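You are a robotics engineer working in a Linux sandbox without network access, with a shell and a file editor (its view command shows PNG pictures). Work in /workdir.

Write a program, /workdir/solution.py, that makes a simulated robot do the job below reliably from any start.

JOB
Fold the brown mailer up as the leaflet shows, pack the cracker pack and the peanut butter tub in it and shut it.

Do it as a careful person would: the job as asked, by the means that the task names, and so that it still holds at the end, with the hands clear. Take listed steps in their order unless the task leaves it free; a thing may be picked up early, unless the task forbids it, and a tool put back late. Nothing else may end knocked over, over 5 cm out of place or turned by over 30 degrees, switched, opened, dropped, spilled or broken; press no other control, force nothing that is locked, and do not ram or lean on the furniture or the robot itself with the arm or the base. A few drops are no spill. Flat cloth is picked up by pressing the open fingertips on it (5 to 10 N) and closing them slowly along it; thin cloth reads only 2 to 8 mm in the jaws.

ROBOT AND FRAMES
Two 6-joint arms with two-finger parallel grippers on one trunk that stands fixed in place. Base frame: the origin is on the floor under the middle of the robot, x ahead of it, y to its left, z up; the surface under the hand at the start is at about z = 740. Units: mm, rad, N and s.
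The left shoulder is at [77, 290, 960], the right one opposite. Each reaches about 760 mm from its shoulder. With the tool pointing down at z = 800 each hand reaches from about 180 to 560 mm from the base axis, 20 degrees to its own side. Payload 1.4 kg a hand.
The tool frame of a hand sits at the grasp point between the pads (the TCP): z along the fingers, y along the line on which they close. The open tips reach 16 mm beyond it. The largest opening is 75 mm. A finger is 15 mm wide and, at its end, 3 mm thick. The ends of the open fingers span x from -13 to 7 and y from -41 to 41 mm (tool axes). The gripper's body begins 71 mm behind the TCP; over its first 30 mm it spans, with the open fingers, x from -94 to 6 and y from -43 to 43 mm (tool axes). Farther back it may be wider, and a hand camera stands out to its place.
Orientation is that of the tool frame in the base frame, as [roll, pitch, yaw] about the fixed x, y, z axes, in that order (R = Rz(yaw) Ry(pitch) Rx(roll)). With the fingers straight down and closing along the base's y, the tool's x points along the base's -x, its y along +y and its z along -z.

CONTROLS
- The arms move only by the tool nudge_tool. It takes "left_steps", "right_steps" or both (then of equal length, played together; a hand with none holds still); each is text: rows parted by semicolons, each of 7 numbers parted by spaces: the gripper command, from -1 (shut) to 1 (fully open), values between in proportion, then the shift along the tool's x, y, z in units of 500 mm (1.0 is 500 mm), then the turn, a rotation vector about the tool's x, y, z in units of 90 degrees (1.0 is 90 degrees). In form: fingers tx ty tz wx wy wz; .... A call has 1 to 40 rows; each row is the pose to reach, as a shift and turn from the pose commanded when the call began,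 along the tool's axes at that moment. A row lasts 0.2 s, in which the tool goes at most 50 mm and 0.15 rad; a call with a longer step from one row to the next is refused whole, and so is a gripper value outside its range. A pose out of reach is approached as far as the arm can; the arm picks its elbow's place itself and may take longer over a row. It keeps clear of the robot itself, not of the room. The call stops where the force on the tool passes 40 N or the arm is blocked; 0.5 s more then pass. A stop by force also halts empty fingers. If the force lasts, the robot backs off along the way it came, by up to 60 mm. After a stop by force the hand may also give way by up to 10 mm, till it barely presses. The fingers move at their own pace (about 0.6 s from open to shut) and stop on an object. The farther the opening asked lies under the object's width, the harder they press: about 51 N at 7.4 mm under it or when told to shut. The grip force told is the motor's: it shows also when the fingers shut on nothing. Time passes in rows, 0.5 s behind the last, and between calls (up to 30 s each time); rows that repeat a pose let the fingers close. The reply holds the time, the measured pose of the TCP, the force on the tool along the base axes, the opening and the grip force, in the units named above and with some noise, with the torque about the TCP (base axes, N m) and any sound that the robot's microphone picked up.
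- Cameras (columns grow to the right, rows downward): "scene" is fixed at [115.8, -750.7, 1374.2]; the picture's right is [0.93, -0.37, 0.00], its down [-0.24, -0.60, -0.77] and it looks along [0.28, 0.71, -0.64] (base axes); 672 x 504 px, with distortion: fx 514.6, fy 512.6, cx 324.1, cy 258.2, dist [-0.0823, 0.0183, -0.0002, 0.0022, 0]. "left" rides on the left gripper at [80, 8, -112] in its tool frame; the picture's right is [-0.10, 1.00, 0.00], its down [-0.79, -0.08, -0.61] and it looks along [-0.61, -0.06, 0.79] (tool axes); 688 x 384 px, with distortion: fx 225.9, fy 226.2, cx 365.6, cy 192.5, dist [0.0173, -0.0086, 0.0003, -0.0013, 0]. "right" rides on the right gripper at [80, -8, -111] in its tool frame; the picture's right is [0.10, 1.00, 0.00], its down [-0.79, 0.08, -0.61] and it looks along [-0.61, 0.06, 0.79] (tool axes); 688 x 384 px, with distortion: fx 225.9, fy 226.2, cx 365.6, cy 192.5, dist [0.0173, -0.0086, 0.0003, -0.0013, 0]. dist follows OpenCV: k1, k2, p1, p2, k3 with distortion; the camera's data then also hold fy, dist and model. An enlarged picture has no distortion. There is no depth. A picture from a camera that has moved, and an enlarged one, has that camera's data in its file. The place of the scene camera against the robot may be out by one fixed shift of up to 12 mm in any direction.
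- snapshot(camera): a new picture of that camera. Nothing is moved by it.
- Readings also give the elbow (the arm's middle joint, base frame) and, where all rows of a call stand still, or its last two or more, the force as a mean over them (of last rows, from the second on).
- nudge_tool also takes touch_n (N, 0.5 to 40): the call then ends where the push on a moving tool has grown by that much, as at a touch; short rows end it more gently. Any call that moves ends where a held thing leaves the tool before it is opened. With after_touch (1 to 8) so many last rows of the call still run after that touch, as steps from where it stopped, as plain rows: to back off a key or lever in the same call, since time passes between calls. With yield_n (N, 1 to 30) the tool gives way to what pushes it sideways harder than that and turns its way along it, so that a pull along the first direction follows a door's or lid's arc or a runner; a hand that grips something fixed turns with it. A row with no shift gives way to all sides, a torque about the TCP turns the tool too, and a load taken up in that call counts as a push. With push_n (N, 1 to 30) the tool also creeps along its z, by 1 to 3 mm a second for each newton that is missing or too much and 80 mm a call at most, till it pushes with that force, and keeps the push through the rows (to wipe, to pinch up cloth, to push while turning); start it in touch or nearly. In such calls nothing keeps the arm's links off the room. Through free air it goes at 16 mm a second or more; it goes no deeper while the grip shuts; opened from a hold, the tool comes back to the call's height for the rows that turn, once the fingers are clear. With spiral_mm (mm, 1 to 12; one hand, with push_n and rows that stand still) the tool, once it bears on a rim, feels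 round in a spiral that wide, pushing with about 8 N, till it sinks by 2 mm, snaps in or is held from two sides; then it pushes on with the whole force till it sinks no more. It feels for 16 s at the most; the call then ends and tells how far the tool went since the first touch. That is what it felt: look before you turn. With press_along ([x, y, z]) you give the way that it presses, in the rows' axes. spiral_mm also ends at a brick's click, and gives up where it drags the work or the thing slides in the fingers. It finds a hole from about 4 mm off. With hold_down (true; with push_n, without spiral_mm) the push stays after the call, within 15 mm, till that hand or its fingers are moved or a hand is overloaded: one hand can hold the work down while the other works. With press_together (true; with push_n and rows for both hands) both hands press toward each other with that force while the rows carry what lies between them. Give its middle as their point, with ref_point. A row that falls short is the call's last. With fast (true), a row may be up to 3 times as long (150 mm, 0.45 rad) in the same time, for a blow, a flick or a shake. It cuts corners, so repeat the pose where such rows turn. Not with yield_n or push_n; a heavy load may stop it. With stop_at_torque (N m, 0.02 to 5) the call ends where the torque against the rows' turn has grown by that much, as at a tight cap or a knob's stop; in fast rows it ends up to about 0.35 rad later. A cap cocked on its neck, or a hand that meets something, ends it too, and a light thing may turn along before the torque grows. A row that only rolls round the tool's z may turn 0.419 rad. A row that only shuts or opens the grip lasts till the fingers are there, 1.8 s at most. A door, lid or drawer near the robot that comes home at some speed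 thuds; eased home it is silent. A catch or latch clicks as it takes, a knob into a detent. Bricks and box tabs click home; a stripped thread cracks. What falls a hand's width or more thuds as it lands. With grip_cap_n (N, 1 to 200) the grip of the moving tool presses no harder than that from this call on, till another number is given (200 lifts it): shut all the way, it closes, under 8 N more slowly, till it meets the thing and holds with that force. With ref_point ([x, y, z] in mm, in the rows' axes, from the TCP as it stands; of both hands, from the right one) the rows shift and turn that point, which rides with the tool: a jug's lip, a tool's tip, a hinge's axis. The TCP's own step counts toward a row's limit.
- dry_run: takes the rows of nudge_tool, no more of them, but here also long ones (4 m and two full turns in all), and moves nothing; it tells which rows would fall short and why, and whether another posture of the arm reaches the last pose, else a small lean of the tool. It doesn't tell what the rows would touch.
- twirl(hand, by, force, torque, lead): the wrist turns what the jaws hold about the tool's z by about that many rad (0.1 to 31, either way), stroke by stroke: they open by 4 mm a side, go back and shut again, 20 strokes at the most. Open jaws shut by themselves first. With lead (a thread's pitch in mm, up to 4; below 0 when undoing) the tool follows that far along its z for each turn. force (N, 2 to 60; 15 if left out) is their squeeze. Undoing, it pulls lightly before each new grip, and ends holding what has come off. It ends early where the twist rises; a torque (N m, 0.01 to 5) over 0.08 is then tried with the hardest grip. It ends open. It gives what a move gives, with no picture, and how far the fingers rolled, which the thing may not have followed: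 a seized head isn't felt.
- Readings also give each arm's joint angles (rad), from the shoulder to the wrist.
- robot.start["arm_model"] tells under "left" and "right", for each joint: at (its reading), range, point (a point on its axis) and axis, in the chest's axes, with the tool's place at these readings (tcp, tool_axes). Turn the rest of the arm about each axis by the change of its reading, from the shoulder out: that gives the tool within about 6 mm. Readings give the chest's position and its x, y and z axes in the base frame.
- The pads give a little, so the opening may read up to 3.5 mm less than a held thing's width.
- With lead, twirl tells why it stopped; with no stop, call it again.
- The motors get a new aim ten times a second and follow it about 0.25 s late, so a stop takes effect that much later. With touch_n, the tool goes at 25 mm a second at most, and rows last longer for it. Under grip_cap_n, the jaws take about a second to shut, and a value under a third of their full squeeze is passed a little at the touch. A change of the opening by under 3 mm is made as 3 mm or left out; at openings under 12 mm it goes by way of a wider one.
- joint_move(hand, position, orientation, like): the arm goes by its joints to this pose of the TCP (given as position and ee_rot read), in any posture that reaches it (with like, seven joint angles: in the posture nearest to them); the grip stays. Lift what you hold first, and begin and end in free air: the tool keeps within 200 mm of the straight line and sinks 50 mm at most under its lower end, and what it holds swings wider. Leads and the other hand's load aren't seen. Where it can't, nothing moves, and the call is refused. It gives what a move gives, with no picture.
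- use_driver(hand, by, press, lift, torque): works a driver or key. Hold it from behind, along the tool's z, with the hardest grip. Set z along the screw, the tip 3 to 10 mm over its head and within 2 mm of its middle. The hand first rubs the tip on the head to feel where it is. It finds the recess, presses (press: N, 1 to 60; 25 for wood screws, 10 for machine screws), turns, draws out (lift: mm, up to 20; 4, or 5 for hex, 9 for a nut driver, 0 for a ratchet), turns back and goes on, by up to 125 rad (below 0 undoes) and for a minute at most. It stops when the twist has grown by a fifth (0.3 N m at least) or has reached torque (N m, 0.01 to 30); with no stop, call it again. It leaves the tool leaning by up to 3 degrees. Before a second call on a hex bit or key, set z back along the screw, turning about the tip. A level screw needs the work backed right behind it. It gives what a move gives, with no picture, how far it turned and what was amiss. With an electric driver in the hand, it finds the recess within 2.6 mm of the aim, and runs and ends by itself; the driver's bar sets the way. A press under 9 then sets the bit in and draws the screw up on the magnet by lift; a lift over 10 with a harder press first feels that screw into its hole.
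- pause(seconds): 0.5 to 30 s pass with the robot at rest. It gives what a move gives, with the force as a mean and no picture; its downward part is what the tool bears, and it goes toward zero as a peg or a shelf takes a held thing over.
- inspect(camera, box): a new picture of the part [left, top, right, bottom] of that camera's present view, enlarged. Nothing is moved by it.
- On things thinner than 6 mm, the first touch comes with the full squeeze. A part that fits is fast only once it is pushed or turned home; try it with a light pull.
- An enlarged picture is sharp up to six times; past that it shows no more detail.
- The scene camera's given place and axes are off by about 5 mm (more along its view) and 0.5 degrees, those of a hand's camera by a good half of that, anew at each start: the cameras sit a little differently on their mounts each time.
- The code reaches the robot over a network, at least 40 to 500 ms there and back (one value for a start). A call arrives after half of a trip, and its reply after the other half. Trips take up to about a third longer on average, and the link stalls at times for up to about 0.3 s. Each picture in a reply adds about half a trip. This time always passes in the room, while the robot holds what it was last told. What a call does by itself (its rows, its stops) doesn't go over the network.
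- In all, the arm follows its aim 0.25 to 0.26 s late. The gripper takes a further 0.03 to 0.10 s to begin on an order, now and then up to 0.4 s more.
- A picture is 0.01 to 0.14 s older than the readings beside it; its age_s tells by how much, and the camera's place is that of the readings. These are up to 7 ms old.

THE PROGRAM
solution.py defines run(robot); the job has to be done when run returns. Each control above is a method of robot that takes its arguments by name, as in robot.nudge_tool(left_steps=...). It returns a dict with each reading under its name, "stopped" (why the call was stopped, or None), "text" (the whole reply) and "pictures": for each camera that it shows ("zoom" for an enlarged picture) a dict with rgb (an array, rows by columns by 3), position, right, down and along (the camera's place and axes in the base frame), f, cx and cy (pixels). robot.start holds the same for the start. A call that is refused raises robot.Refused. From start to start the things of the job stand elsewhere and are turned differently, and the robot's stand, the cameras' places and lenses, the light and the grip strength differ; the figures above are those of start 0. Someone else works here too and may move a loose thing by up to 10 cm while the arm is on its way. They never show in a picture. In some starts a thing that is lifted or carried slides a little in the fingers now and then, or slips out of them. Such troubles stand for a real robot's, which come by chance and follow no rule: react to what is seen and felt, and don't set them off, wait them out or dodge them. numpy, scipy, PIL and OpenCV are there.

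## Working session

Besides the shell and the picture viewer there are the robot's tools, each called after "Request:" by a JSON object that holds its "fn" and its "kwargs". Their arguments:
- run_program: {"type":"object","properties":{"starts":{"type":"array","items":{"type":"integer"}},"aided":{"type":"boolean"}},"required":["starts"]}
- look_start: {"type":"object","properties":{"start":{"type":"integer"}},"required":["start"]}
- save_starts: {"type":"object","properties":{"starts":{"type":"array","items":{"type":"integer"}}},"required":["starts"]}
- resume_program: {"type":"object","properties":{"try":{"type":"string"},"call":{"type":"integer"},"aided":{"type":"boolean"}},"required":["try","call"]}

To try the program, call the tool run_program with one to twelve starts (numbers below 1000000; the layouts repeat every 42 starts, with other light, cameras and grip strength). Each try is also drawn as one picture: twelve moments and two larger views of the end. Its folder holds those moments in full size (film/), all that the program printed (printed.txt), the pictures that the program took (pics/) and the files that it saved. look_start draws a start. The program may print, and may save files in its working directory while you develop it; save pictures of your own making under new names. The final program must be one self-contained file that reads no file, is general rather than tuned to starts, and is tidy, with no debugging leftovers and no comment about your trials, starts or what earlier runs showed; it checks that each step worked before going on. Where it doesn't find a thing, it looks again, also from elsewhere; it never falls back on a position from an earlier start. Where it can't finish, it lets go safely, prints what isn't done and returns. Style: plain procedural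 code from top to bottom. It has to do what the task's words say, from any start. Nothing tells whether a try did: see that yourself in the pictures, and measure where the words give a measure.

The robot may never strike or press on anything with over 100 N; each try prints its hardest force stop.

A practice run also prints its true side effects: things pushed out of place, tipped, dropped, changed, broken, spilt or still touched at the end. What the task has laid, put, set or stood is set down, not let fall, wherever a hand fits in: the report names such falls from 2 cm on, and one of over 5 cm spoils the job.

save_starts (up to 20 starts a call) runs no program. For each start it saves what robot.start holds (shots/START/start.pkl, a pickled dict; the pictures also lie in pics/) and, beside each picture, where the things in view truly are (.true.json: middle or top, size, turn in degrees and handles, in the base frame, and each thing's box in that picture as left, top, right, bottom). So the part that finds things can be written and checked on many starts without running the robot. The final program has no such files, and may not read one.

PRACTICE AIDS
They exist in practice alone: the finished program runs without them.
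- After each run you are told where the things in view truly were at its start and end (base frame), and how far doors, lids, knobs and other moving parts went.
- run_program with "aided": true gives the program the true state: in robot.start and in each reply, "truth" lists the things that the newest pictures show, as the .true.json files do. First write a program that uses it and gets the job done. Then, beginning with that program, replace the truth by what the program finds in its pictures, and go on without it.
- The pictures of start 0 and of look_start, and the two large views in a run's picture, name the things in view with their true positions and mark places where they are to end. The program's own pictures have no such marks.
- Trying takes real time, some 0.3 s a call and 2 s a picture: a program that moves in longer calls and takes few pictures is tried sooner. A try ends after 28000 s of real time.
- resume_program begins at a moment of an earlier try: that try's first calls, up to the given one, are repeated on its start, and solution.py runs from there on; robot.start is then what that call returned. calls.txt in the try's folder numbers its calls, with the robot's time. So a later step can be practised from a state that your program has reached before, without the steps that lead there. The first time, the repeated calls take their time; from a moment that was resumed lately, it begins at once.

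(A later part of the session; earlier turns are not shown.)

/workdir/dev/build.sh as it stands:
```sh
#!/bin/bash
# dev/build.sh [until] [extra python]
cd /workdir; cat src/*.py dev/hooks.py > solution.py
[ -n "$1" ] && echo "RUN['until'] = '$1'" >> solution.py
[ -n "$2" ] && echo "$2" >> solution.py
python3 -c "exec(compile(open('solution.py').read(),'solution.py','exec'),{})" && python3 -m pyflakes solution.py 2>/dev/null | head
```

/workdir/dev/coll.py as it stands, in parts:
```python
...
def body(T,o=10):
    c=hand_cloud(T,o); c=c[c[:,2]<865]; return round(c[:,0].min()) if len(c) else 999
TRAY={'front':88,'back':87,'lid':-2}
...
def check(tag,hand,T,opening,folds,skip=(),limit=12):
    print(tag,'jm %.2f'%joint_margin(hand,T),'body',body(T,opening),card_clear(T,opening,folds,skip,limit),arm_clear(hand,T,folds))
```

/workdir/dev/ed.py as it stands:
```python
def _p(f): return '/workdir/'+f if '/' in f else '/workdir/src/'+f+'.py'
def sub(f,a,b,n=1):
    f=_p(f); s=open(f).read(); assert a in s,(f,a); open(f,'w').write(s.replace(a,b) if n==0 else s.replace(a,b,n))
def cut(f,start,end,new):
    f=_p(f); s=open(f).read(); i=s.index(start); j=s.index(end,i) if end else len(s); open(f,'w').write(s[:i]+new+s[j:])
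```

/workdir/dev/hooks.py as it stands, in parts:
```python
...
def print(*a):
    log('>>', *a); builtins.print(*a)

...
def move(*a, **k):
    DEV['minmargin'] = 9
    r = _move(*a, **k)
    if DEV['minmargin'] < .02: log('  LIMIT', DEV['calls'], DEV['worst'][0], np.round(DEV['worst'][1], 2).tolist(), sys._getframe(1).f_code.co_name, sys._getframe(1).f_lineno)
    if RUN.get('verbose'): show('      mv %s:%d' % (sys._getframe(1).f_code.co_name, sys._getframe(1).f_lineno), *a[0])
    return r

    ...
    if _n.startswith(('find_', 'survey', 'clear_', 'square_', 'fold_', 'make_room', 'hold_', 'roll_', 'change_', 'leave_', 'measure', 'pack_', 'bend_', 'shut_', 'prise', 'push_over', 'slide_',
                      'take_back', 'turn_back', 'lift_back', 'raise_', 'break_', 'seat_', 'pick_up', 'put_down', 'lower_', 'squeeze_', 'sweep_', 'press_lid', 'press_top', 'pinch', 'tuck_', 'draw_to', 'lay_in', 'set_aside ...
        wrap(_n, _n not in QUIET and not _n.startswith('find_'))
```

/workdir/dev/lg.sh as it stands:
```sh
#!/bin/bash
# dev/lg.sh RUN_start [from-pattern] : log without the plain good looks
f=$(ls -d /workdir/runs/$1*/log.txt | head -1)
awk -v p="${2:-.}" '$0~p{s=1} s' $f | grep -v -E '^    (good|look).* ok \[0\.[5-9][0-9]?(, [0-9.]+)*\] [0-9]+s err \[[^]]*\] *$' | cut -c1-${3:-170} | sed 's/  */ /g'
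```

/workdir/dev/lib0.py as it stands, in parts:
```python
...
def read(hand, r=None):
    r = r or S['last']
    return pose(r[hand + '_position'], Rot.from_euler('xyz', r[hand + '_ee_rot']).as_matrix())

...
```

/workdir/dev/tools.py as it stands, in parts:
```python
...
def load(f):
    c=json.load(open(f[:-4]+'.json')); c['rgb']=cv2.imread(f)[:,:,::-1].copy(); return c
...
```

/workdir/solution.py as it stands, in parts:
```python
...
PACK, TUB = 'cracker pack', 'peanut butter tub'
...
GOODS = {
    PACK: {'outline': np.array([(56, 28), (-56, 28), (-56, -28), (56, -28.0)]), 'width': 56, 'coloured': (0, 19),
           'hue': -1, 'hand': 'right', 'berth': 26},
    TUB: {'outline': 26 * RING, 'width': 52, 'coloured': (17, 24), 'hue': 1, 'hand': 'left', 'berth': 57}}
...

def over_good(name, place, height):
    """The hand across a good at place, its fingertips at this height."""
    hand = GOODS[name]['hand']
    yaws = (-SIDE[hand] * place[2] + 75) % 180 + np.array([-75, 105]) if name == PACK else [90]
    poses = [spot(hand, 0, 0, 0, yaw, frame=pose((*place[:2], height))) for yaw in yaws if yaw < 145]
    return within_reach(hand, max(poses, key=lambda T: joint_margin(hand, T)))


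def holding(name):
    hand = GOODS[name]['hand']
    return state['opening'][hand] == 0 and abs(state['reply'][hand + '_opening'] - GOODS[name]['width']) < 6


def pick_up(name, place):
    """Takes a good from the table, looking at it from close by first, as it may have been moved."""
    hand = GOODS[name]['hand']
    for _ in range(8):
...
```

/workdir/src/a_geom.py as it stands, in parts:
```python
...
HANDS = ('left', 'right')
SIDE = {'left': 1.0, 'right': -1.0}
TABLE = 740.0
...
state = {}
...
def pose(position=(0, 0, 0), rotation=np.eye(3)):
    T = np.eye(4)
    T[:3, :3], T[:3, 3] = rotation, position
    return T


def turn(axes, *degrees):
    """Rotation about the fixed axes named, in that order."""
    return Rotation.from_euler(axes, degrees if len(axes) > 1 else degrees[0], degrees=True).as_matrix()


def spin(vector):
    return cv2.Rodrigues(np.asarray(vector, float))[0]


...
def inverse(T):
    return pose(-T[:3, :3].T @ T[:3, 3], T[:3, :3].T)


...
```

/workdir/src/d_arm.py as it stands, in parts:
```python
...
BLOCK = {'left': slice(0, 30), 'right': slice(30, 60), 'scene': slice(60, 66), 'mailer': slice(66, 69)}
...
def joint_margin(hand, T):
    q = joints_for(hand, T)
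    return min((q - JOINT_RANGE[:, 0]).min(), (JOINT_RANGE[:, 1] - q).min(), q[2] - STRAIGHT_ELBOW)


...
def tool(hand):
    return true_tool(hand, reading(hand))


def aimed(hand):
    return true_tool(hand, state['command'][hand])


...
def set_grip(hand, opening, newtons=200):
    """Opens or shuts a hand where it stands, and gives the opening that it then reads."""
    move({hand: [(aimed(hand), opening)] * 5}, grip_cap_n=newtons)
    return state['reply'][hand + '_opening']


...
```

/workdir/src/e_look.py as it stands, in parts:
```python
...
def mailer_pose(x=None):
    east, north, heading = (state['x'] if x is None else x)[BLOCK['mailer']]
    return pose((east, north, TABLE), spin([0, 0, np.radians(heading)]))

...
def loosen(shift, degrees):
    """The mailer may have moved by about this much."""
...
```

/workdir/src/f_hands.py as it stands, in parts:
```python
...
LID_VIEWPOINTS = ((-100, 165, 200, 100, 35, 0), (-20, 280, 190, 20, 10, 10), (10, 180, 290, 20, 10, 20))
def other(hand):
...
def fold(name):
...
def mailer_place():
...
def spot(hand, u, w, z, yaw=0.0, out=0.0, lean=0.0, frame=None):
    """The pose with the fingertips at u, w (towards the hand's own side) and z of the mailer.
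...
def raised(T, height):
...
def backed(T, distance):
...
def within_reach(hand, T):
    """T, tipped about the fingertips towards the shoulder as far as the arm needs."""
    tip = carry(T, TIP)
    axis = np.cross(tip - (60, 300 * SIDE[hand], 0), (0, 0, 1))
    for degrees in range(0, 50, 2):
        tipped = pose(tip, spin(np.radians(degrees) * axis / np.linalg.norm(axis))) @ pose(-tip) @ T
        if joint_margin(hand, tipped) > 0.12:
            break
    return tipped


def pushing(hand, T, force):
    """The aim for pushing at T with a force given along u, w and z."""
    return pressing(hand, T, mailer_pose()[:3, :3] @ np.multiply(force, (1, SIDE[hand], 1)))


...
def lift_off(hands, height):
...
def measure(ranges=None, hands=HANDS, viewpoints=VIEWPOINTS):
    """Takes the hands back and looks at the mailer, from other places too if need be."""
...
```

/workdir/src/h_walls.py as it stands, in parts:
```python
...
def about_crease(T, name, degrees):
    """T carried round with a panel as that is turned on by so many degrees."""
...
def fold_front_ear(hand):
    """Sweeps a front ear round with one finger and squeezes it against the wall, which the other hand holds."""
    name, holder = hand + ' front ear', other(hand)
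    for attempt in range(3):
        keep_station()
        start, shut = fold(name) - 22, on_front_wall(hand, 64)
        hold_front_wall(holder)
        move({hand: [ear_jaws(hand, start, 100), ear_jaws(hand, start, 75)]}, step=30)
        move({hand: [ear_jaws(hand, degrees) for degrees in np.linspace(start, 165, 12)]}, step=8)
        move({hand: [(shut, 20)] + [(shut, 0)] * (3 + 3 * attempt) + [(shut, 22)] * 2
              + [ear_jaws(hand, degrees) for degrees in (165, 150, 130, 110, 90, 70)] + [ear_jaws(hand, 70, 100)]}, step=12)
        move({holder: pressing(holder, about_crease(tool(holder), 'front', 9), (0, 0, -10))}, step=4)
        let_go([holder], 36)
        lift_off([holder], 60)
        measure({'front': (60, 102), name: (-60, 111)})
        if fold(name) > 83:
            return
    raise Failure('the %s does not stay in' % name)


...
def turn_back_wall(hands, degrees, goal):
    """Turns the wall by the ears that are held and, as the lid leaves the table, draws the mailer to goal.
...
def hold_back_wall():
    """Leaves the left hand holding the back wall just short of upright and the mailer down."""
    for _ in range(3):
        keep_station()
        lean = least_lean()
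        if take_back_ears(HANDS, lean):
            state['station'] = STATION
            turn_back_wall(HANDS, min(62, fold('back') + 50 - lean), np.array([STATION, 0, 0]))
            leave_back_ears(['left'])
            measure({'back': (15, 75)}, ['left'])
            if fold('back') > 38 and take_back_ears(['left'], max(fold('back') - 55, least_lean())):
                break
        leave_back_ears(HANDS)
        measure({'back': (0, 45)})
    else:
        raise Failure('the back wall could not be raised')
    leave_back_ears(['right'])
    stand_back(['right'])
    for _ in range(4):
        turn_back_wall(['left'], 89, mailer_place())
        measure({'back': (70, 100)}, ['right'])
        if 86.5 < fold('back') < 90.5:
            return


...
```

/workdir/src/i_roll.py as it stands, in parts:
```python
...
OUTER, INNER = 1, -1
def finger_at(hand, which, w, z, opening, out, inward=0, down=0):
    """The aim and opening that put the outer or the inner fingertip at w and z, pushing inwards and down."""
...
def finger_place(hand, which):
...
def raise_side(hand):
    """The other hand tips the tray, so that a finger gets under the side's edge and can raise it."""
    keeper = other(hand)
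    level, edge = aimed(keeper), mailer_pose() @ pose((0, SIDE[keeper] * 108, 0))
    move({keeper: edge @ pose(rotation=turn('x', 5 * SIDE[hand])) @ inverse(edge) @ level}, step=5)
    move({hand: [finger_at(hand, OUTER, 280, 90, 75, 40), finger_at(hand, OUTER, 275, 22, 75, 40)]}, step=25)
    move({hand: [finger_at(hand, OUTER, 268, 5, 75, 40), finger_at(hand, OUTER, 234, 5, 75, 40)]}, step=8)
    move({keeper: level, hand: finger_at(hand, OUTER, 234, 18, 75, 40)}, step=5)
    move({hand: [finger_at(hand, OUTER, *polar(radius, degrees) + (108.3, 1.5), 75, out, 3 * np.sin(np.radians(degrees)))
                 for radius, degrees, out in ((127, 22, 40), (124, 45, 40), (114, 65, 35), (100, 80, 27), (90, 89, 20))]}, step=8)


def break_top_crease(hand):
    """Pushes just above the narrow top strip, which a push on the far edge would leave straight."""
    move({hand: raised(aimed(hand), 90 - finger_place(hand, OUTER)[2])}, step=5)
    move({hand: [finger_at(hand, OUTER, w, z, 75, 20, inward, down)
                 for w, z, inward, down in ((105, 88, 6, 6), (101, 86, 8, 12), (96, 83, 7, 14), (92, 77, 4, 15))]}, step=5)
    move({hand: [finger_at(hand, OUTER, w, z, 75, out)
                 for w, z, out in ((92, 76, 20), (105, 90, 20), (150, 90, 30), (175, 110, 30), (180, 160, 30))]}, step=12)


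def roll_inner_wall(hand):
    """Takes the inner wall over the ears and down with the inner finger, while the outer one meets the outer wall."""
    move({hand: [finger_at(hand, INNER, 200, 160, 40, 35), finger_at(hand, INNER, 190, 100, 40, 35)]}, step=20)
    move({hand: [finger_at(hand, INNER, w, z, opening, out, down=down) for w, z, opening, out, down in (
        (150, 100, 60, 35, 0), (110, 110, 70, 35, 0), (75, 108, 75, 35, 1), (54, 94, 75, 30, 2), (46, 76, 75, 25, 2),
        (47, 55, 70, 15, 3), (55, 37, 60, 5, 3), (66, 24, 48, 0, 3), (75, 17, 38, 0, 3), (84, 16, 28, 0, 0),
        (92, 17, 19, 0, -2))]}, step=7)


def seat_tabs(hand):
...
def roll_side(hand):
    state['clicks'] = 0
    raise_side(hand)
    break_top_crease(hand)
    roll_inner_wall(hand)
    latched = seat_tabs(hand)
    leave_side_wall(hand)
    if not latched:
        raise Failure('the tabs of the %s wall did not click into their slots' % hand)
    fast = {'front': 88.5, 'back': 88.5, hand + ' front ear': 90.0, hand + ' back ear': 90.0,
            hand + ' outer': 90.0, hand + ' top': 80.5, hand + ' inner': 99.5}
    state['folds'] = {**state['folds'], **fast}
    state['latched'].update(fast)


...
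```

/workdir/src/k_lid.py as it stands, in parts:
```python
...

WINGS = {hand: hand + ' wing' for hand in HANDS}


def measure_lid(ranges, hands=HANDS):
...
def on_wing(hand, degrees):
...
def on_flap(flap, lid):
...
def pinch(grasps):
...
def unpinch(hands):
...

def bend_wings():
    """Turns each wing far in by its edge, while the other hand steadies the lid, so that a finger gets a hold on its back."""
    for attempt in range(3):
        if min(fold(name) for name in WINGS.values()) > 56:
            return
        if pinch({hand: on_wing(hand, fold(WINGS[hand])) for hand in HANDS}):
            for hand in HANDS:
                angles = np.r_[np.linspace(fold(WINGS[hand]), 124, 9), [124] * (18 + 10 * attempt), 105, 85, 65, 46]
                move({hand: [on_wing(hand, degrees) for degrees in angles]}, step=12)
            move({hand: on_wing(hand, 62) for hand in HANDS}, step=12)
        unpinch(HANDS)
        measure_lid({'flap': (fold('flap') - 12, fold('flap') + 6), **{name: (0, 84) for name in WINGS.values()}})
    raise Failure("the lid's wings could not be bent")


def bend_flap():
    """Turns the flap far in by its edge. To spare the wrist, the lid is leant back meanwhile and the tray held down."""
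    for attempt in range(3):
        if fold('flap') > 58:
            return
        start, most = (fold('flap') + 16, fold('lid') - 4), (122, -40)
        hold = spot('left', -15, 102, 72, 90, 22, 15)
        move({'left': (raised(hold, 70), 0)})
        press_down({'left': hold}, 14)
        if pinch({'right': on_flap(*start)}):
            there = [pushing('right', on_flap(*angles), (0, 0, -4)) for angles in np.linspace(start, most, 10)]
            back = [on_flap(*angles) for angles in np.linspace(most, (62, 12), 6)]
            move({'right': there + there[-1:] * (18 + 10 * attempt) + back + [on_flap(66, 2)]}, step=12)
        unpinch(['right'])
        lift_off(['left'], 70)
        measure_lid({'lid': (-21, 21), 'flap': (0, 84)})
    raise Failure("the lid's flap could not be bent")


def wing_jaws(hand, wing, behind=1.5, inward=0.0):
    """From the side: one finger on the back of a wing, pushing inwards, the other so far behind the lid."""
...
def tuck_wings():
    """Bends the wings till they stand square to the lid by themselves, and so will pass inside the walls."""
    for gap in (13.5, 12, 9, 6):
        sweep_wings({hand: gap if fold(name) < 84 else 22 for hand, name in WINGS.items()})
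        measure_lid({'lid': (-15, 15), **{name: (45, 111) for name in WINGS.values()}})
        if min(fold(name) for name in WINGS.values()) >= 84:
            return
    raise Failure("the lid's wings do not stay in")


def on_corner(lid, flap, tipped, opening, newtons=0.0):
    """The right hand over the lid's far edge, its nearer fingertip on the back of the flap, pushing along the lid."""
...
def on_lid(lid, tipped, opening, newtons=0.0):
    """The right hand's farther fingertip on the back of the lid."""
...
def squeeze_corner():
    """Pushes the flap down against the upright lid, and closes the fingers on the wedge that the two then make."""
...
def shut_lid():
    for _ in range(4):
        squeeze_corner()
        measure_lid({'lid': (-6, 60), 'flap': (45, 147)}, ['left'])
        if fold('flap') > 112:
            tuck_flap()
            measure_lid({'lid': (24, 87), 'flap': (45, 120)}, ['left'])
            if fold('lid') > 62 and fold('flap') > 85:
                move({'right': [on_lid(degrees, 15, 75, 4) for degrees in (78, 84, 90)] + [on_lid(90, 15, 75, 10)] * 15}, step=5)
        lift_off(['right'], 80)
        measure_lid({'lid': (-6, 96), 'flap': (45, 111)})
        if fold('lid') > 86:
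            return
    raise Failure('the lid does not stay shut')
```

```bash
cd /workdir; dev/lg.sh 082_start18 hold_back 200 | head -70; cat dev/coll.py; cat dev/tr.py
```

```text
== hold_back_wall t=438 c195 box [388 -1 -1] F=91 B=87 lfe=89 lbe=90 rfe=91 rbe=90
 raise_side right c200 box [387 0 -1] ro=90 rt=10 ri=7
 break_top_crease right c203 box [381 4 -5] lbe=94 rbe=91 rt=53 ri=2
 roll_inner_wall right c205 box [408 0 8] tilt 1 lbe=84 rt=78 ri=90
 SOUND 238 heard: click, click
 seat_tabs right -> True c238 box [407 1 6] lbe=85 rfe=90 rbe=90 rt=80 ri=100
 leave_side_wall right c241 box [407 1 6] 
== roll_side right t=549 c241 box [407 1 6] F=91 B=88 lfe=89 lbe=86 rfe=90 rbe=90 ro=90 rt=80 ri=100
 look c243 r ok [0.32, 0.63] 1s err [-4. 1.3 0.5] L=-5(-1)
 hold_side_wall right c247 box [407 1 7] rw=17
 leave_back_ears l c250 box [407 1 6] 
== change_holder t=569 c252 box [407 1 6] F=91 B=88 lfe=89 lbe=85 rfe=90 rbe=90 ro=90 rt=80 ri=101 rw=17
 raise_side left c257 box [408 0 6] L=-2 lbe=90 lo=90 lt=11 li=9
 break_top_crease left c260 box [408 0 7] lo=89 lt=52 li=2
 STOP 262 roll_inner_wall<roll_side in row 37 (left hand): the held thing left the tool; the commanded pose 
 roll_inner_wall left c263 box [408 -1 6] lt=76 li=94
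 STOP 265 set_grip<seat_tabs in row 3 (left hand): the held thing left the tool; the commanded pose i
 STOP 268 set_grip<seat_tabs in row 5 (left hand): the held thing left the tool; the commanded pose i
 SOUND 275 heard: click, click
 seat_tabs left -> True c275 box [409 -1 6] lt=80 li=100 rw=19
 leave_side_wall left c278 box [409 -1 6] 
== roll_side left t=640 c278 box [409 -1 6] F=90 B=88 L=-2 lfe=90 lbe=90 lo=90 lt=80 li=99 rfe=90 rbe=90 ro=90 rt=80 ri=101 rw=19
== leave_side_wall right t=646 c281 box [412 -5 9] F=90 B=88 L=-2 lfe=90 lbe=90 lo=90 lt=80 li=99 rfe=90 rbe=90 ro=90 rt=80 ri=100 rw=24
== measure t=650 c286 box [412 -5 9] F=90 B=88 L=-2 lfe=90 lbe=90 lo=90 lt=80 li=99 rfe=90 rbe=90 ro=90 rt=80 ri=100 rw=24
== press_top left t=666 c292 box [412 -5 9] F=90 B=88 lfe=90 lbe=90 lo=90 lt=83 li=96 rfe=90 rbe=90 ro=90 rt=80 ri=100 rw=24
== press_top right t=680 c298 box [412 -5 9] F=90 B=88 lfe=90 lbe=90 lo=90 lt=83 li=96 rfe=90 rbe=90 ro=90 rt=88 ri=92 rw=24
 look c301 lr ok [0.71] 0s err [-3.9 1.6 -0.1] lt=86(83)
== measure t=681 c301 box [412 -5 9] F=90 B=88 lfe=90 lbe=90 lo=90 lt=83 li=96 rfe=90 rbe=90 ro=90 rt=88 ri=92 rw=24
 good c304 cracke pick_up<pack_good [-3.9 -0.2 0.7] true [ 420. -392. 749. -90.]
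 pick_up cracker pack c308 box [412 -5 9] 
 look c310 r ok [0.62] 0s err [-3.2 2.1 -0.2] lt=86(83)
 good c311 cracke lay_in_tray<pack_good [-4.1 -2.7 -0. ] true [380. -34. 838. -82.]
 put_down cracker pack -> True c315 box [412 -5 9] 
 lay_in_tray cracker pack -> True c316 box [412 -5 9] 
 good c318 cracke spot_in_tray<pack_good [-5.1 0.7 0.8] true [420. -28. 752. -81.]
== pack_good cracker pack t=711 c319 box [412 -5 9] F=90 B=89 lfe=90 lbe=90 lo=90 lt=83 li=96 rfe=90 rbe=90 ro=90 rt=88 ri=92 rw=24
 good c322 peanut pick_up<pack_good [-3.9 2.3 0. ] true [482. 360. 752. -60.]
 pick_up peanut butter tub c327 box [412 -5 9] 
 look c329 l ok [0.76] 0s err [-2.8 2.3 -0.3] L=4(-1)!! lt=86(83)
 good c330 peanut lay_in_tray<pack_good [-4.7 1.3 0. ] true [369. 44. 843. -51.]
 put_down peanut butter tub -> True c334 box [412 -5 9] 
 lay_in_tray peanut butter tub -> True c335 box [412 -5 9] 
 good c337 peanut spot_in_tray<pack_good [-1.7 1.4 0. ] true [408. 56. 755. -52.]
== pack_good peanut butter tub t=741 c338 box [412 -5 9] F=90 B=89 lfe=90 lbe=90 lo=90 lt=83 li=96 rfe=90 rbe=90 ro=90 rt=88 ri=92 rw=24
 look c341 lr ok [0.72] 0s err [-5.9 1.2 -0.3] L=0(-1) lt=86(83)
== measure_lid t=743 c341 box [412 -5 9] F=90 B=89 lfe=90 lbe=90 lo=90 lt=83 li=96 rfe=90 rbe=90 ro=90 rt=88 ri=92 rw=24
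 LIMIT 342 right [0.05, 0.87, 0.85, 1.55, 0.74, -1.72] pinch 1511
 pinch -> True c346 box [412 3 8] L=-0 rw=0
 look c357 lr ok [0.78] 2s err [-6.2 1. -0.5] T=-4(-1) lt=86(83) lw=60(59) rw=65(65)
== bend_wings t=786 c357 box [418 -3 12] F=90 B=89 lfe=90 lbe=90 lo=90 lt=83 li=96 lw=59 rfe=90 rbe=90 ro=90 rt=88 ri=92 rw=65
 LIMIT 361 right [0.3, 0.81, 0.49, 1.62, 0.89, -1.45] pinch 1511
 pinch -> True c366 box [418 -3 12] T=7
 look c375 lr ok [0.81] 2s err [-5.1 0.9 0.6] L=6(2) T=63(65)
== bend_flap t=827 c375 box [417 -3 11] F=90 B=91 L=2 T=65 lfe=90 lbe=90 lo=90 lt=83 li=96 lw=59 rfe=90 rbe=90 ro=90 rt=87 ri=92 rw=65
 LIMIT 376 right [-0.06, 1.08, 0.75, 1.83, 0.45, -2.23] sweep_wings 1567
 LIMIT 380 right [-0.0, 0.95, 1.02, 1.57, 0.42, -2.09] sweep_wings 1574
 sweep_wings c380 box [419 1 11] T=54 lw=91 rw=84
 look c383 lr ok [0.82] 2s err [-7.2 2.1 -0.2] L=4(2) lw=94(91) rw=84(84)
== tuck_wings t=845 c383 box [419 1 11] F=90 B=91 L=2 T=54 lfe=90 lbe=90 lo=90 lt=83 li=96 lw=91 rfe=90 rbe=90 ro=90 rt=87 ri=92 rw=84
 LIMIT 385 right [0.46, 1.01, 0.38, 1.6, 0.94, -1.23] squeeze_corner 1606
 LIMIT 389 right [0.47, 0.97, 0.44, 1.54, 0.95, -1.22] squeeze_corner 1608
 squeeze_corner c389 box [418 1 11] L=16 T=125
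 look c391 l ok [0.85] 1s err [-5.4 1.6 0.9] L=18(14) T=122(124) lw=95(91)
 tuck_flap c392 box [417 1 10] L=63 T=104 rw=89
 look c394 l ok [0.8] 0s err [-4.9 0.7 0.6] L=67(63) T=99(104) lw=97(91)!! rw=84(89)
 look c399 lr ok [0.71] 1s err [-4.2 0.9 -0.4] L=94(91) T=82(89)!! lw=97(91)!! rw=84(89)!!
== shut_lid t=881 c399 box [413 -2 10] F=89 B=91 L=91 T=89 lfe=90 lbe=90 lo=90 lt=83 li=96 lw=91 rfe=90 rbe=90 ro=90 rt=87 ri=92 rw=89
>> The mailer is folded, packed and shut.
import sys; sys.path.insert(0,'/workdir/dev')
from draw import *
g=lib('z'); globals().update({k:v for k,v in g.items() if not k.startswith('__')})
state['x']=np.r_[ARM_MEAN,ARM_MEAN,np.zeros(6),370,0,0]; state['folds']={}
def panel_points(step=3):
    out={}
    for k,n in enumerate(NAMES):
        I,J=np.nonzero(SHEET[::2*step,::2*step]==k+1); p=np.c_[J*step-160,I*step-275,np.full(len(I),1.5)]
        out[n]=np.vstack([p,RIM_POINT[RIM_PANEL==k]+(0,0,1.5)])
    return out
PP=panel_points()
def hulls(opening): return [ConvexHull(p,qhull_options='QJ').equations for p in hand_parts(opening)]
def dist(T,opening,pts):
    q=carry(inverse(T),pts); return min((q@h[:,:3].T+h[:,3]).max(1).min() for h in hulls(opening))
def card_clear(T,opening,folds,skip=(),limit=8):
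    P=panel_poses(folds); r={n:dist(T,opening,carry(mailer_pose()@P[n],PP[n]))-1.5 for n in NAMES if n not in skip}
    return {n:round(v) for n,v in r.items() if v<limit}
def hand_cloud(T,opening):
    rs=np.random.default_rng(0); out=[]
    for p in hand_parts(opening):
        i,j=np.triu_indices(len(p),1); out+= [p]+[p[i]*t+p[j]*(1-t) for t in (.25,.5,.75)]
    return carry(T,np.vstack(out))
def hands_clear(A,B,oa=10,ob=10): return round(min(dist(A,oa,hand_cloud(B,ob)),dist(B,ob,hand_cloud(A,oa))))
def low(T,o=10): return round(hand_cloud(T,o)[:,2].min()-740)
def body(T,o=10):
    c=hand_cloud(T,o); c=c[c[:,2]<865]; return round(c[:,0].min()) if len(c) else 999
TRAY={'front':88,'back':87,'lid':-2}
for h in HANDS: TRAY.update({h+' front ear':90,h+' back ear':90,h+' outer':90,h+' top':81,h+' inner':99})
def pic(scenes,views='rfq',centre=(30,0,120),scale=.7):
    ims=[];lab=[]
    for name,folds,tools,op in scenes:
        F=faces_of(mailer_pose(),folds,tools,op)
        for v in views: ims.append(render(F,*VIEWS[v],carry(mailer_pose(),centre),scale)); lab.append('%s %s'%(name,v))
    sheet(ims,len(views) if len(views)>1 else 3,labels=lab)
def wrist_parts(hand,T):
    _,p,ax=arm_chain(hand,joints_for(hand,T)); out=p[4]-(60,300*SIDE[hand],p[4][2]); a=ax[4]*SIDE[hand]
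    def cyl(A,B,r):
        d=(B-A)/np.linalg.norm(B-A); e=np.cross(d,(.3,.5,.8)); e/=np.linalg.norm(e); f=np.cross(d,e)
        ring=np.array([r*(np.cos(t)*e+np.sin(t)*f) for t in np.arange(10)*np.pi/5]); return np.vstack([A+ring,B+ring])
    return {'motor':cyl(p[4],p[4]+88*a,32),'j4':cyl(p[3]-40*ax[3],p[3]+40*ax[3],34),'link':cyl(p[3]+50*a,p[4]+50*a,30),'fore':cyl(p[2],p[3],35)}
def arm_clear(hand,T,folds,limit=25):
    P=panel_poses(folds); r={}
    for k,part in wrist_parts(hand,T).items():
        h=ConvexHull(part,qhull_options='QJ').equations
        for n in NAMES:
            d=(carry(mailer_pose()@P[n],PP[n])@h[:,:3].T+h[:,3]).max(1).min()-1.5
            if d<limit: r[k+':'+n]=round(d)
        if part[:,2].min()-740<limit: r[k+':table']=round(part[:,2].min()-740)
    return r
def check(tag,hand,T,opening,folds,skip=(),limit=12):
    print(tag,'jm %.2f'%joint_margin(hand,T),'body',body(T,opening),card_clear(T,opening,folds,skip,limit),arm_clear(hand,T,folds))
"""python3 dev/tr.py RUN from to hands [folds..] : per call tip place (estimated frame), opening, box, folds"""
import sys,re; sys.path.insert(0,'/workdir/dev')
from draw import *
run=sys.argv[1]; tr=read_trace(run); txt=open(glob.glob('/workdir/runs/%s*/texts.txt'%run)[0]).read()
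who={int(m[1]):m[2] for m in re.finditer(r'^#(\d+) \S+ (\S*)',txt,re.M)}
AB={n:((n[0].upper() if n!='flap' else 'T') if ' ' not in n else ''.join(w[0] for w in n.split())) for n in NAMES[1:]}
for c in range(int(sys.argv[2]),int(sys.argv[3])+1):
    if c not in tr: continue
    _,truth,fresh,tools,op,est=tr[c]; m=truth['brown mailer']; M=pose((*est[:2],740),turn('z',est[2]))
    s='%d %-14s box %.0f %.0f %.0f'%(c,who.get(c,'').split('<')[0][:14],*m['centre'][:2],m['yaw']+90)+(' tilt%s'%m['tilt'] if m.get('tilt') else '')
    for h in HANDS:
        if h[0] in sys.argv[4]: s+=' %s(%.1f %.1f %.1f) o%.1f'%(h[0],*(carry(inverse(M)@tools[h],TIP)*(1,SIDE[h],1)),op[h])
    print(s,' '.join('%s=%.0f'%(AB[n],truth[n]['now']) for n in NAMES[1:] if AB[n] in sys.argv[5:] and n in truth))
```

```bash
cd /workdir; cat > /tmp/t1.py <<'E'
exec(open('/workdir/dev/coll.py').read())
for x in (330,345,360,375,390,405):
  for yaw in (-5,0,5):
    state['x'][66:]=x,0,yaw
    f=dict(TRAY,front=90,back=89,lid=0); state['folds']=f
    w=min(joint_margin(h,on_wing(h,a)) for h in HANDS for a in (0,60,124))
    wb=min(body(backed(on_wing(h,a),b),30) for h in HANDS for a in (0,60,124) for b in (0,))
    fl=min(joint_margin('right',on_flap(*a)) for a in ((16,-4),(70,-22),(122,-40),(62,12)))
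    fb=min(body(on_flap(*a),30) for a in ((16,-4),(70,-22),(122,-40),(62,12)))
    sw=min(joint_margin(h,backed(wing_jaws(h,a,12)[0],b)) for h in HANDS for a,b in ((38,70),(38,0),(118,0),(162,0),(70,50)))
    sb=min(body(backed(wing_jaws(h,a,12)[0],b),60) for h in HANDS for a,b in ((38,70),(38,0),(118,0),(162,0),(70,50)))
    sq=min(joint_margin('right',on_corner(*a)[0]) for a in ((0,45,-3,62),(0,55,-5,62),(3,90,-10,57,2.5),(12,124,-5,42,3)))
    T=on_corner(12,124,-5,42,0)[0]; state['folds']=dict(f,lid=12)
    arc=[about_crease(T,'lid',d) for d in np.linspace(0,60,5)]+[on_lid(72,28,55)[0],on_lid(73,15,75)[0],on_lid(90,15,75,10)[0]]
    tk=min(joint_margin('right',T) for T in arc); tb=min(body(T,50) for T in arc)
    state['folds']=f
    vb=min(body(spot('left',*v)) for v in LID_VIEWPOINTS); vm=min(joint_margin('left',spot('left',*v)) for v in LID_VIEWPOINTS[:1])
    print(x,yaw,'wing %.2f %d flap %.2f %d sweep %.2f %d squeeze %.2f tuck %.2f %d view %.2f %d'%(w,wb,fl,fb,sw,sb,sq,tk,tb,vm,vb))
for x,yaw in ((360,0),(415,10),(415,-10),(340,0)):
  state['x'][66:]=x,0,yaw
  for f in (dict(TRAY,front=90,back=89,lid=0),dict(TRAY,front=90,back=89,lid=5,flap=65,**{'left wing':92,'right wing':92}),dict(TRAY,front=90,back=89,lid=20,flap=70,**{'left wing':92,'right wing':92})):
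    state['folds']=f
    for w,out in ((45,27),(55,40)):
      g=spot('right',-66.5,w,48,90,out)
      check('%d %d w%d'%(x,yaw,w),'right',g,36,f,('front',)); check('    backed','right',backed(g,70),45,f)
E
python3 /tmp/t1.py
```

```text
330 -5 wing 0.47 999 flap 0.06 999 sweep 0.01 334 squeeze 0.56 tuck 0.27 163 view 0.43 999
330 0 wing 0.56 999 flap 0.08 999 sweep 0.14 362 squeeze 0.47 tuck 0.22 166 view 0.51 999
330 5 wing 0.47 999 flap 0.10 999 sweep 0.01 334 squeeze 0.38 tuck 0.18 166 view 0.58 999
345 -5 wing 0.52 999 flap 0.10 999 sweep 0.02 349 squeeze 0.52 tuck 0.29 178 view 0.44 999
345 0 wing 0.61 999 flap 0.12 999 sweep 0.15 377 squeeze 0.43 tuck 0.25 181 view 0.51 999
345 5 wing 0.52 999 flap 0.14 999 sweep 0.02 349 squeeze 0.34 tuck 0.21 181 view 0.59 999
360 -5 wing 0.56 999 flap 0.13 999 sweep 0.03 364 squeeze 0.48 tuck 0.32 193 view 0.44 999
360 0 wing 0.66 999 flap 0.15 999 sweep 0.17 392 squeeze 0.39 tuck 0.28 196 view 0.52 999
360 5 wing 0.56 999 flap 0.17 999 sweep 0.03 364 squeeze 0.28 tuck 0.25 196 view 0.60 999
375 -5 wing 0.58 999 flap 0.16 999 sweep 0.03 379 squeeze 0.43 tuck 0.35 208 view 0.45 999
375 0 wing 0.71 999 flap 0.18 999 sweep 0.18 407 squeeze 0.33 tuck 0.31 211 view 0.53 999
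375 5 wing 0.58 999 flap 0.21 999 sweep 0.03 379 squeeze 0.22 tuck 0.28 211 view 0.60 999
390 -5 wing 0.53 999 flap 0.20 999 sweep 0.00 394 squeeze 0.38 tuck 0.38 223 view 0.44 999
390 0 wing 0.69 999 flap 0.22 999 sweep 0.19 422 squeeze 0.27 tuck 0.35 226 view 0.53 999
390 5 wing 0.53 999 flap 0.24 999 sweep 0.00 394 squeeze 0.13 tuck 0.32 226 view 0.61 999
405 -5 wing 0.49 999 flap 0.23 999 sweep -0.05 409 squeeze 0.32 tuck 0.42 238 view 0.44 999
405 0 wing 0.65 999 flap 0.25 999 sweep 0.20 437 squeeze 0.19 tuck 0.38 241 view 0.53 999
405 5 wing 0.49 999 flap 0.28 999 sweep -0.05 409 squeeze -0.04 tuck 0.36 241 view 0.61 999
360 0 w45 jm 0.82 body 248 {} {}
    backed jm 0.86 body 266 {} {}
360 0 w55 jm 0.63 body 248 {'right top': 10, 'right inner': 10} {}
    backed jm 0.66 body 264 {} {}
360 0 w45 jm 0.82 body 248 {} {'motor:flap': 4}
    backed jm 0.86 body 266 {} {}
360 0 w55 jm 0.63 body 248 {'right top': 10, 'right inner': 10} {'motor:flap': 4}
    backed jm 0.66 body 264 {} {}
360 0 w45 jm 0.82 body 248 {'flap': -5, 'right wing': -1} {'motor:flap': 14}
    backed jm 0.86 body 266 {'flap': -10} {}
360 0 w55 jm 0.63 body 248 {'flap': -3, 'right top': 10, 'right inner': 10, 'right wing': -1} {'motor:flap': 17}
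    backed jm 0.66 body 264 {'flap': 5} {}
415 10 w45 jm 0.93 body 319 {} {}
    backed jm 0.78 body 336 {} {}
415 10 w55 jm 0.84 body 324 {'right top': 10, 'right inner': 10} {}
    backed jm 0.67 body 340 {} {}
415 10 w45 jm 0.93 body 319 {} {'motor:flap': -10, 'link:flap': 21}
    backed jm 0.78 body 336 {} {}
415 10 w55 jm 0.84 body 324 {'right top': 10, 'right inner': 10} {'motor:flap': 0, 'motor:right wing': 24, 'link:flap': 16}
    backed jm 0.67 body 340 {} {}
415 10 w45 jm 0.93 body 319 {'flap': -5, 'right wing': -1} {'motor:lid': 21, 'motor:flap': 9}
    backed jm 0.78 body 336 {'flap': -10} {}
415 10 w55 jm 0.84 body 324 {'flap': -3, 'right top': 10, 'right inner': 10, 'right wing': -1} {'motor:lid': 15, 'motor:flap': 15, 'motor:right wing': 23}
    backed jm 0.67 body 340 {'flap': 5} {}
415 -10 w45 jm 0.99 body 288 {} {}
    backed jm 0.99 body 307 {} {}
415 -10 w55 jm 0.75 body 282 {'right top': 10, 'right inner': 10} {}
    backed jm 0.73 body 280 {} {}
415 -10 w45 jm 0.99 body 288 {} {'motor:flap': 10}
    backed jm 0.99 body 307 {} {}
415 -10 w55 jm 0.75 body 282 {'right top': 10, 'right inner': 10} {'motor:flap': 9}
    backed jm 0.73 body 280 {} {}
415 -10 w45 jm 0.99 body 288 {'flap': -5, 'right wing': -1} {'motor:flap': 15}
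    backed jm 0.99 body 307 {'flap': -10} {}
415 -10 w55 jm 0.75 body 282 {'flap': -3, 'right top': 10, 'right inner': 10, 'right wing': -1} {'motor:flap': 20}
    backed jm 0.73 body 280 {'flap': 5} {}
340 0 w45 jm 0.75 body 228 {} {}
    backed jm 0.79 body 246 {} {}
340 0 w55 jm 0.56 body 228 {'right top': 10, 'right inner': 10} {}
    backed jm 0.58 body 244 {} {}
340 0 w45 jm 0.75 body 228 {} {'motor:flap': 6}
    backed jm 0.79 body 246 {} {}
340 0 w55 jm 0.56 body 228 {'right top': 10, 'right inner': 10} {'motor:flap': 5}
    backed jm 0.58 body 244 {} {}
340 0 w45 jm 0.75 body 228 {'flap': -5, 'right wing': -1} {'motor:flap': 15}
    backed jm 0.79 body 246 {'flap': -10} {}
340 0 w55 jm 0.56 body 228 {'flap': -3, 'right top': 10, 'right inner': 10, 'right wing': -1} {'motor:flap': 18}
    backed jm 0.58 body 244 {'flap': 5} {}
```

```bash
cd /workdir; cat > /tmp/t1.py <<'E'
exec(open('/workdir/dev/coll.py').read())
for x,y,yaw in ((360,0,0),(415,0,10),(415,0,-10),(335,20,0)):
  state['x'][66:]=x,y,yaw
  for f in (dict(TRAY,front=90,back=89,lid=0),dict(TRAY,front=90,back=89,lid=5,flap=65,**{'left wing':92,'right wing':92}),dict(TRAY,front=90,back=89,lid=5,flap=65,**{'left wing':60,'right wing':60})):
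    state['folds']=f
    for u,out,lean in ((-32,0,38),):
      g=spot('right',u,105,52,0,out,lean)
      check('%d %d u%d'%(x,yaw,u),'right',g,32,f,('right outer','right top','right inner','right front ear','right back ear'),20); check('    backed','right',backed(g,70),45,f)
E
python3 /tmp/t1.py
```

```text
360 0 u-32 jm 0.58 body 150 {'front': 6} {}
    backed jm 0.59 body 263 {} {}
360 0 u-32 jm 0.58 body 150 {'front': 6, 'right wing': 13} {}
    backed jm 0.59 body 263 {} {}
360 0 u-32 jm 0.58 body 150 {'front': 6, 'right wing': 19} {}
    backed jm 0.59 body 263 {} {}
415 10 u-32 jm 0.73 body 222 {'front': 6} {}
    backed jm 0.66 body 333 {} {}
415 10 u-32 jm 0.73 body 222 {'front': 6, 'right wing': 13} {}
    backed jm 0.66 body 333 {} {}
415 10 u-32 jm 0.73 body 222 {'front': 6, 'right wing': 19} {}
    backed jm 0.66 body 333 {} {}
415 -10 u-32 jm 0.78 body 186 {'front': 6} {}
    backed jm 0.79 body 296 {} {}
415 -10 u-32 jm 0.78 body 186 {'front': 6, 'right wing': 13} {}
    backed jm 0.79 body 296 {} {}
415 -10 u-32 jm 0.78 body 186 {'front': 6, 'right wing': 19} {}
    backed jm 0.79 body 296 {} {}
335 0 u-32 jm 0.59 body 125 {'front': 6} {}
    backed jm 0.62 body 238 {} {}
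335 0 u-32 jm 0.59 body 125 {'front': 6, 'right wing': 13} {}
    backed jm 0.62 body 238 {} {}
335 0 u-32 jm 0.59 body 125 {'front': 6, 'right wing': 19} {}
    backed jm 0.62 body 238 {} {}
```

```bash
cd /workdir; mkdir -p dev/old/src_ctx11 && cp src/*.py dev/old/src_ctx11/; cat > /tmp/e.py <<'E'
exec(open('/workdir/dev/ed.py').read())
# 1 back wall
sub('h_walls',"about_crease(tool(holder), 'front', 9)","about_crease(tool(holder), 'front', 7.5)")
sub('h_walls',"""        turn_back_wall(['left'], 89, mailer_place())
        measure({'back': (70, 100)}, ['right'])
        if 86.5 < fold('back') < 90.5:""","""        turn_back_wall(['left'], 87.3, mailer_place())
        measure({'back': (70, 100)}, ['right'])
        if 85.5 < fold('back') < 88.5:""")
sub('i_roll',"fast = {'front': 88.5, 'back': 88.5,","fast = {'front': 89.5, 'back': 88.0,")
cut('i_roll',"def break_top_crease","def roll_inner_wall",'''def break_top_crease(hand):
    """Pushes just above the narrow top strip, which a push on the far edge would leave straight.

    If the strip comes to rest on the back wall's end, that wall is eased back a little.
    """
    move({hand: raised(aimed(hand), 90 - finger_place(hand, OUTER)[2])}, step=5)
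    push = [finger_at(hand, OUTER, w, z, 75, 20, inward, down)
            for w, z, inward, down in ((105, 88, 6, 6), (101, 86, 8, 12), (96, 83, 7, 14), (92, 77, 4, 15))]
    move({hand: push}, step=5)
    if finger_place(hand, OUTER)[2] > 71 and 'back' not in state['latched']:
        move({hand: finger_at(hand, OUTER, 94, 79, 75, 20, 2, 4)}, step=5)
        turn_back_wall([other(hand)], fold('back') - 3, mailer_place())
        move({hand: push[-1]}, step=5)
    move({hand: [finger_at(hand, OUTER, w, z, 75, out)
                 for w, z, out in ((92, 76, 20), (105, 90, 20), (150, 90, 30), (175, 110, 30), (180, 160, 30))]}, step=12)


''')
# 5
sub('i_roll',"turn('x', 5 * SIDE[hand])","turn('x', 6.5 * SIDE[hand])")
sub('i_roll',"[finger_at(hand, OUTER, 268, 5, 75, 40), finger_at(hand, OUTER, 234, 5, 75, 40)]","[finger_at(hand, OUTER, 268, 9, 75, 40), finger_at(hand, OUTER, 234, 9, 75, 40)]")
sub('i_roll',"finger_at(hand, OUTER, 275, 22, 75, 40)","finger_at(hand, OUTER, 275, 24, 75, 40)")
# 4
cut('f_hands',"    for degrees in range(0, 50, 2):","def pushing",'''    tipped = {degrees: pose(tip, spin(np.radians(degrees) * axis / np.linalg.norm(axis))) @ pose(-tip) @ T for degrees in range(0, 50, 2)}
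    return tipped[max(tipped, key=lambda degrees: min(joint_margin(hand, tipped[degrees]), 0.13) - degrees / 400)]


''')
cut('j_goods',"def over_good","def holding",'''def over_good(name, place, height):
    """The hand across a good at place, its fingertips at this height, turned the way that the arm reaches best."""
    hand = GOODS[name]['hand']

    def across(yaw, level):
        return within_reach(hand, spot(hand, 0, 0, 0, yaw, frame=pose((*place[:2], level))))

    def ease(yaw):
        T = across(yaw, TABLE + 70)
        return min(joint_margin(hand, T), 0.4) - T[2, 2] - abs(yaw - 90) / 1000

    yaws = -SIDE[hand] * place[2] % 180 - np.array([0, 180]) if name == PACK else (90, 60, 30)
    return across(max(yaws, key=ease), height)


''')
# 6, 3
sub('k_lid',"for gap in (13.5, 12, 9, 6):\n","for gap in (15, 12, 9, 6):\n        keep_tray()\n")
sub('k_lid',"WINGS = {hand: hand + ' wing' for hand in HANDS}\n","WINGS = {hand: hand + ' wing' for hand in HANDS}\nTRAY_STATION = np.array([370.0, 0, 0])\n")
sub('k_lid',"def bend_wings():",'''def keep_tray():
    """Draws the tray back by a side wall if it has strayed from where the hands can work on the lid."""
    for _ in range(2):
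        if (abs(mailer_place() - TRAY_STATION) < (22, 22, 5)).all() or fold('lid') > 12:
            return
        if pinch({'right': spot('right', -34, 105, 54, lean=34)}):
            grasp = inverse(mailer_pose()) @ tool('right')
            state['x'][BLOCK['mailer']] = TRAY_STATION
            move({'right': pushing('right', mailer_pose() @ grasp, (0, 0, -2))}, step=6)
            loosen(6, 2)
        unpinch(['right'])
        measure_lid({})


def bend_wings():''')
sub('k_lid',"""            return
        if pinch({hand: on_wing""","""            return
        keep_tray()
        if pinch({hand: on_wing""")
sub('k_lid',"""            return
        start, most =""","""            return
        keep_tray()
        start, most =""")
sub('k_lid',"""    for _ in range(4):
        squeeze_corner()""","""    for _ in range(4):
        keep_tray()
        squeeze_corner()""")
sub('k_lid',"        lift_off(['right'], 80)\n","        set_grip('right', 75)\n        lift_off(['right'], 80)\n")
sub('dev/hooks.py',"'lay_in', 'set_aside')","'lay_in', 'set_aside', 'keep_tray')")
E
python3 /tmp/e.py; cat > /tmp/t1.py <<'E'
exec(open('/workdir/dev/coll.py').read())
import json
for s in range(20):
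    t=json.load(open(glob.glob('/workdir/shots/%d/pics/*scene*.true.json'%s)[0])); t=t['things'] if isinstance(t,dict) else t
    print(s,[(x['name'][:4],np.round(x['centre'][:2]).tolist(),round(x['yaw'])) for x in t if x['name'] in (PACK,TUB)])
for name,sg in ((PACK,-1),(TUB,1)):
  for y in (240,400,530,620):
    row=[]
    for x in (260,350,450,530,620):
        ms=[];ts=[]
        for a in range(0,180,15):
            for h in (7,70):
                T=over_good(name,np.array([x,sg*y,a]),740+h); ms.append(joint_margin(GOODS[name]['hand'],T)); ts.append(np.degrees(np.arccos(-T[2,2])) if h==7 else 0)
        row.append('%5.2f/%2.0f'%(min(ms),max(ts)))
    print(name[:5],y,row)
E
python3 /tmp/t1.py
```

```text
0 [('crac', [374.0, -379.0], 118), ('pean', [359.0, 306.0], -111)]
1 [('crac', [416.0, -354.0], 106), ('pean', [471.0, 325.0], -73)]
2 [('crac', [401.0, -286.0], 57), ('pean', [427.0, 340.0], -65)]
3 [('crac', [471.0, -479.0], 159), ('pean', [479.0, 244.0], -102)]
4 [('crac', [528.0, -313.0], 111), ('pean', [520.0, 369.0], -90)]
5 [('crac', [479.0, -313.0], -153), ('pean', [466.0, 395.0], -111)]
6 [('crac', [444.0, -242.0], -5), ('pean', [437.0, 383.0], -126)]
7 [('crac', [407.0, -247.0], 20), ('pean', [392.0, 415.0], -124)]
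8 [('crac', [516.0, -529.0], -79), ('pean', [531.0, 210.0], -53)]
9 [('crac', [422.0, -429.0], 114), ('pean', [402.0, 274.0], -84)]
10 [('crac', [426.0, -326.0], 179), ('pean', [395.0, 332.0], -105)]
11 [('crac', [443.0, -452.0], -103), ('pean', [451.0, 248.0], -118)]
12 [('crac', [425.0, -411.0], 67), ('pean', [357.0, 249.0], -66)]
13 [('crac', [529.0, -336.0], 128), ('pean', [468.0, 410.0], -61)]
14 [('crac', [527.0, -400.0], -108), ('pean', [514.0, 230.0], -109)]
15 [('crac', [382.0, -316.0], -173), ('pean', [363.0, 412.0], -65)]
16 [('crac', [428.0, -468.0], 176), ('pean', [460.0, 274.0], -111)]
17 [('crac', [478.0, -321.0], 4), ('pean', [433.0, 307.0], -96)]
18 [('crac', [488.0, -254.0], 137), ('pean', [482.0, 360.0], -60)]
19 [('crac', [388.0, -326.0], 55), ('pean', [380.0, 394.0], -118)]
crack 240 [' 0.42/ 0', ' 0.31/ 0', ' 0.48/ 0', ' 0.19/ 0', ' 0.13/18']
crack 400 [' 0.47/ 0', ' 0.29/ 0', ' 0.34/ 0', ' 0.13/ 0', ' 0.12/20']
crack 530 [' 0.29/ 0', ' 0.45/ 0', ' 0.31/ 0', ' 0.11/10', ' 0.14/28']
crack 620 [' 0.37/ 0', ' 0.27/ 0', ' 0.14/ 6', ' 0.14/20', ' 0.03/36']
peanu 240 [' 0.50/ 0', ' 0.82/ 0', ' 0.65/ 0', ' 0.40/ 0', ' 0.19/10']
peanu 400 [' 0.53/ 0', ' 0.80/ 0', ' 0.61/ 0', ' 0.36/ 0', ' 0.24/14']
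peanu 530 [' 0.81/ 0', ' 0.45/ 0', ' 0.50/ 0', ' 0.28/ 2', ' 0.20/20']
peanu 620 [' 0.63/ 0', ' 0.54/ 0', ' 0.31/ 0', ' 0.22/10', ' 0.18/28']
```

```bash
cd /workdir; dev/build.sh; cat dev/ev.sh dev/lg.sh
```

```text
#!/bin/bash
# dev/ev.sh RUNprefix : only the notable events of each start
for d in /workdir/runs/$1*; do echo "#### $(basename $d)"; 
grep -E 'STOP|REACH|LIMIT|REFUSED|BAD|!!|^>>|-> False|NONE|^  prise|^  push_over|slide_mailer c|seat_tabs|roll_inner_wall [lr]|sweep_wings c|squeeze_corner c|tuck_flap c|^== (shut_lid|hold_back|pack_good p)|spot_in_tray' $d/log.txt | grep -v 'held thing' | sed -E 's/  */ /g; s/ err \[[^]]*\]//; s/hand out of reach, approached as far as the arm can//; s/ (l|r)(fe|be|o)=(89|90|91)//g' | cut -c1-${2:-130}; done
#!/bin/bash
# dev/lg.sh RUN_start [from-pattern] : log without the plain good looks
f=$(ls -d /workdir/runs/$1*/log.txt | head -1)
awk -v p="${2:-.}" '$0~p{s=1} s' $f | grep -v -E '^    (good|look).* ok \[0\.[5-9][0-9]?(, [0-9.]+)*\] [0-9]+s err \[[^]]*\] *$' | cut -c1-${3:-170} | sed 's/  */ /g'
```

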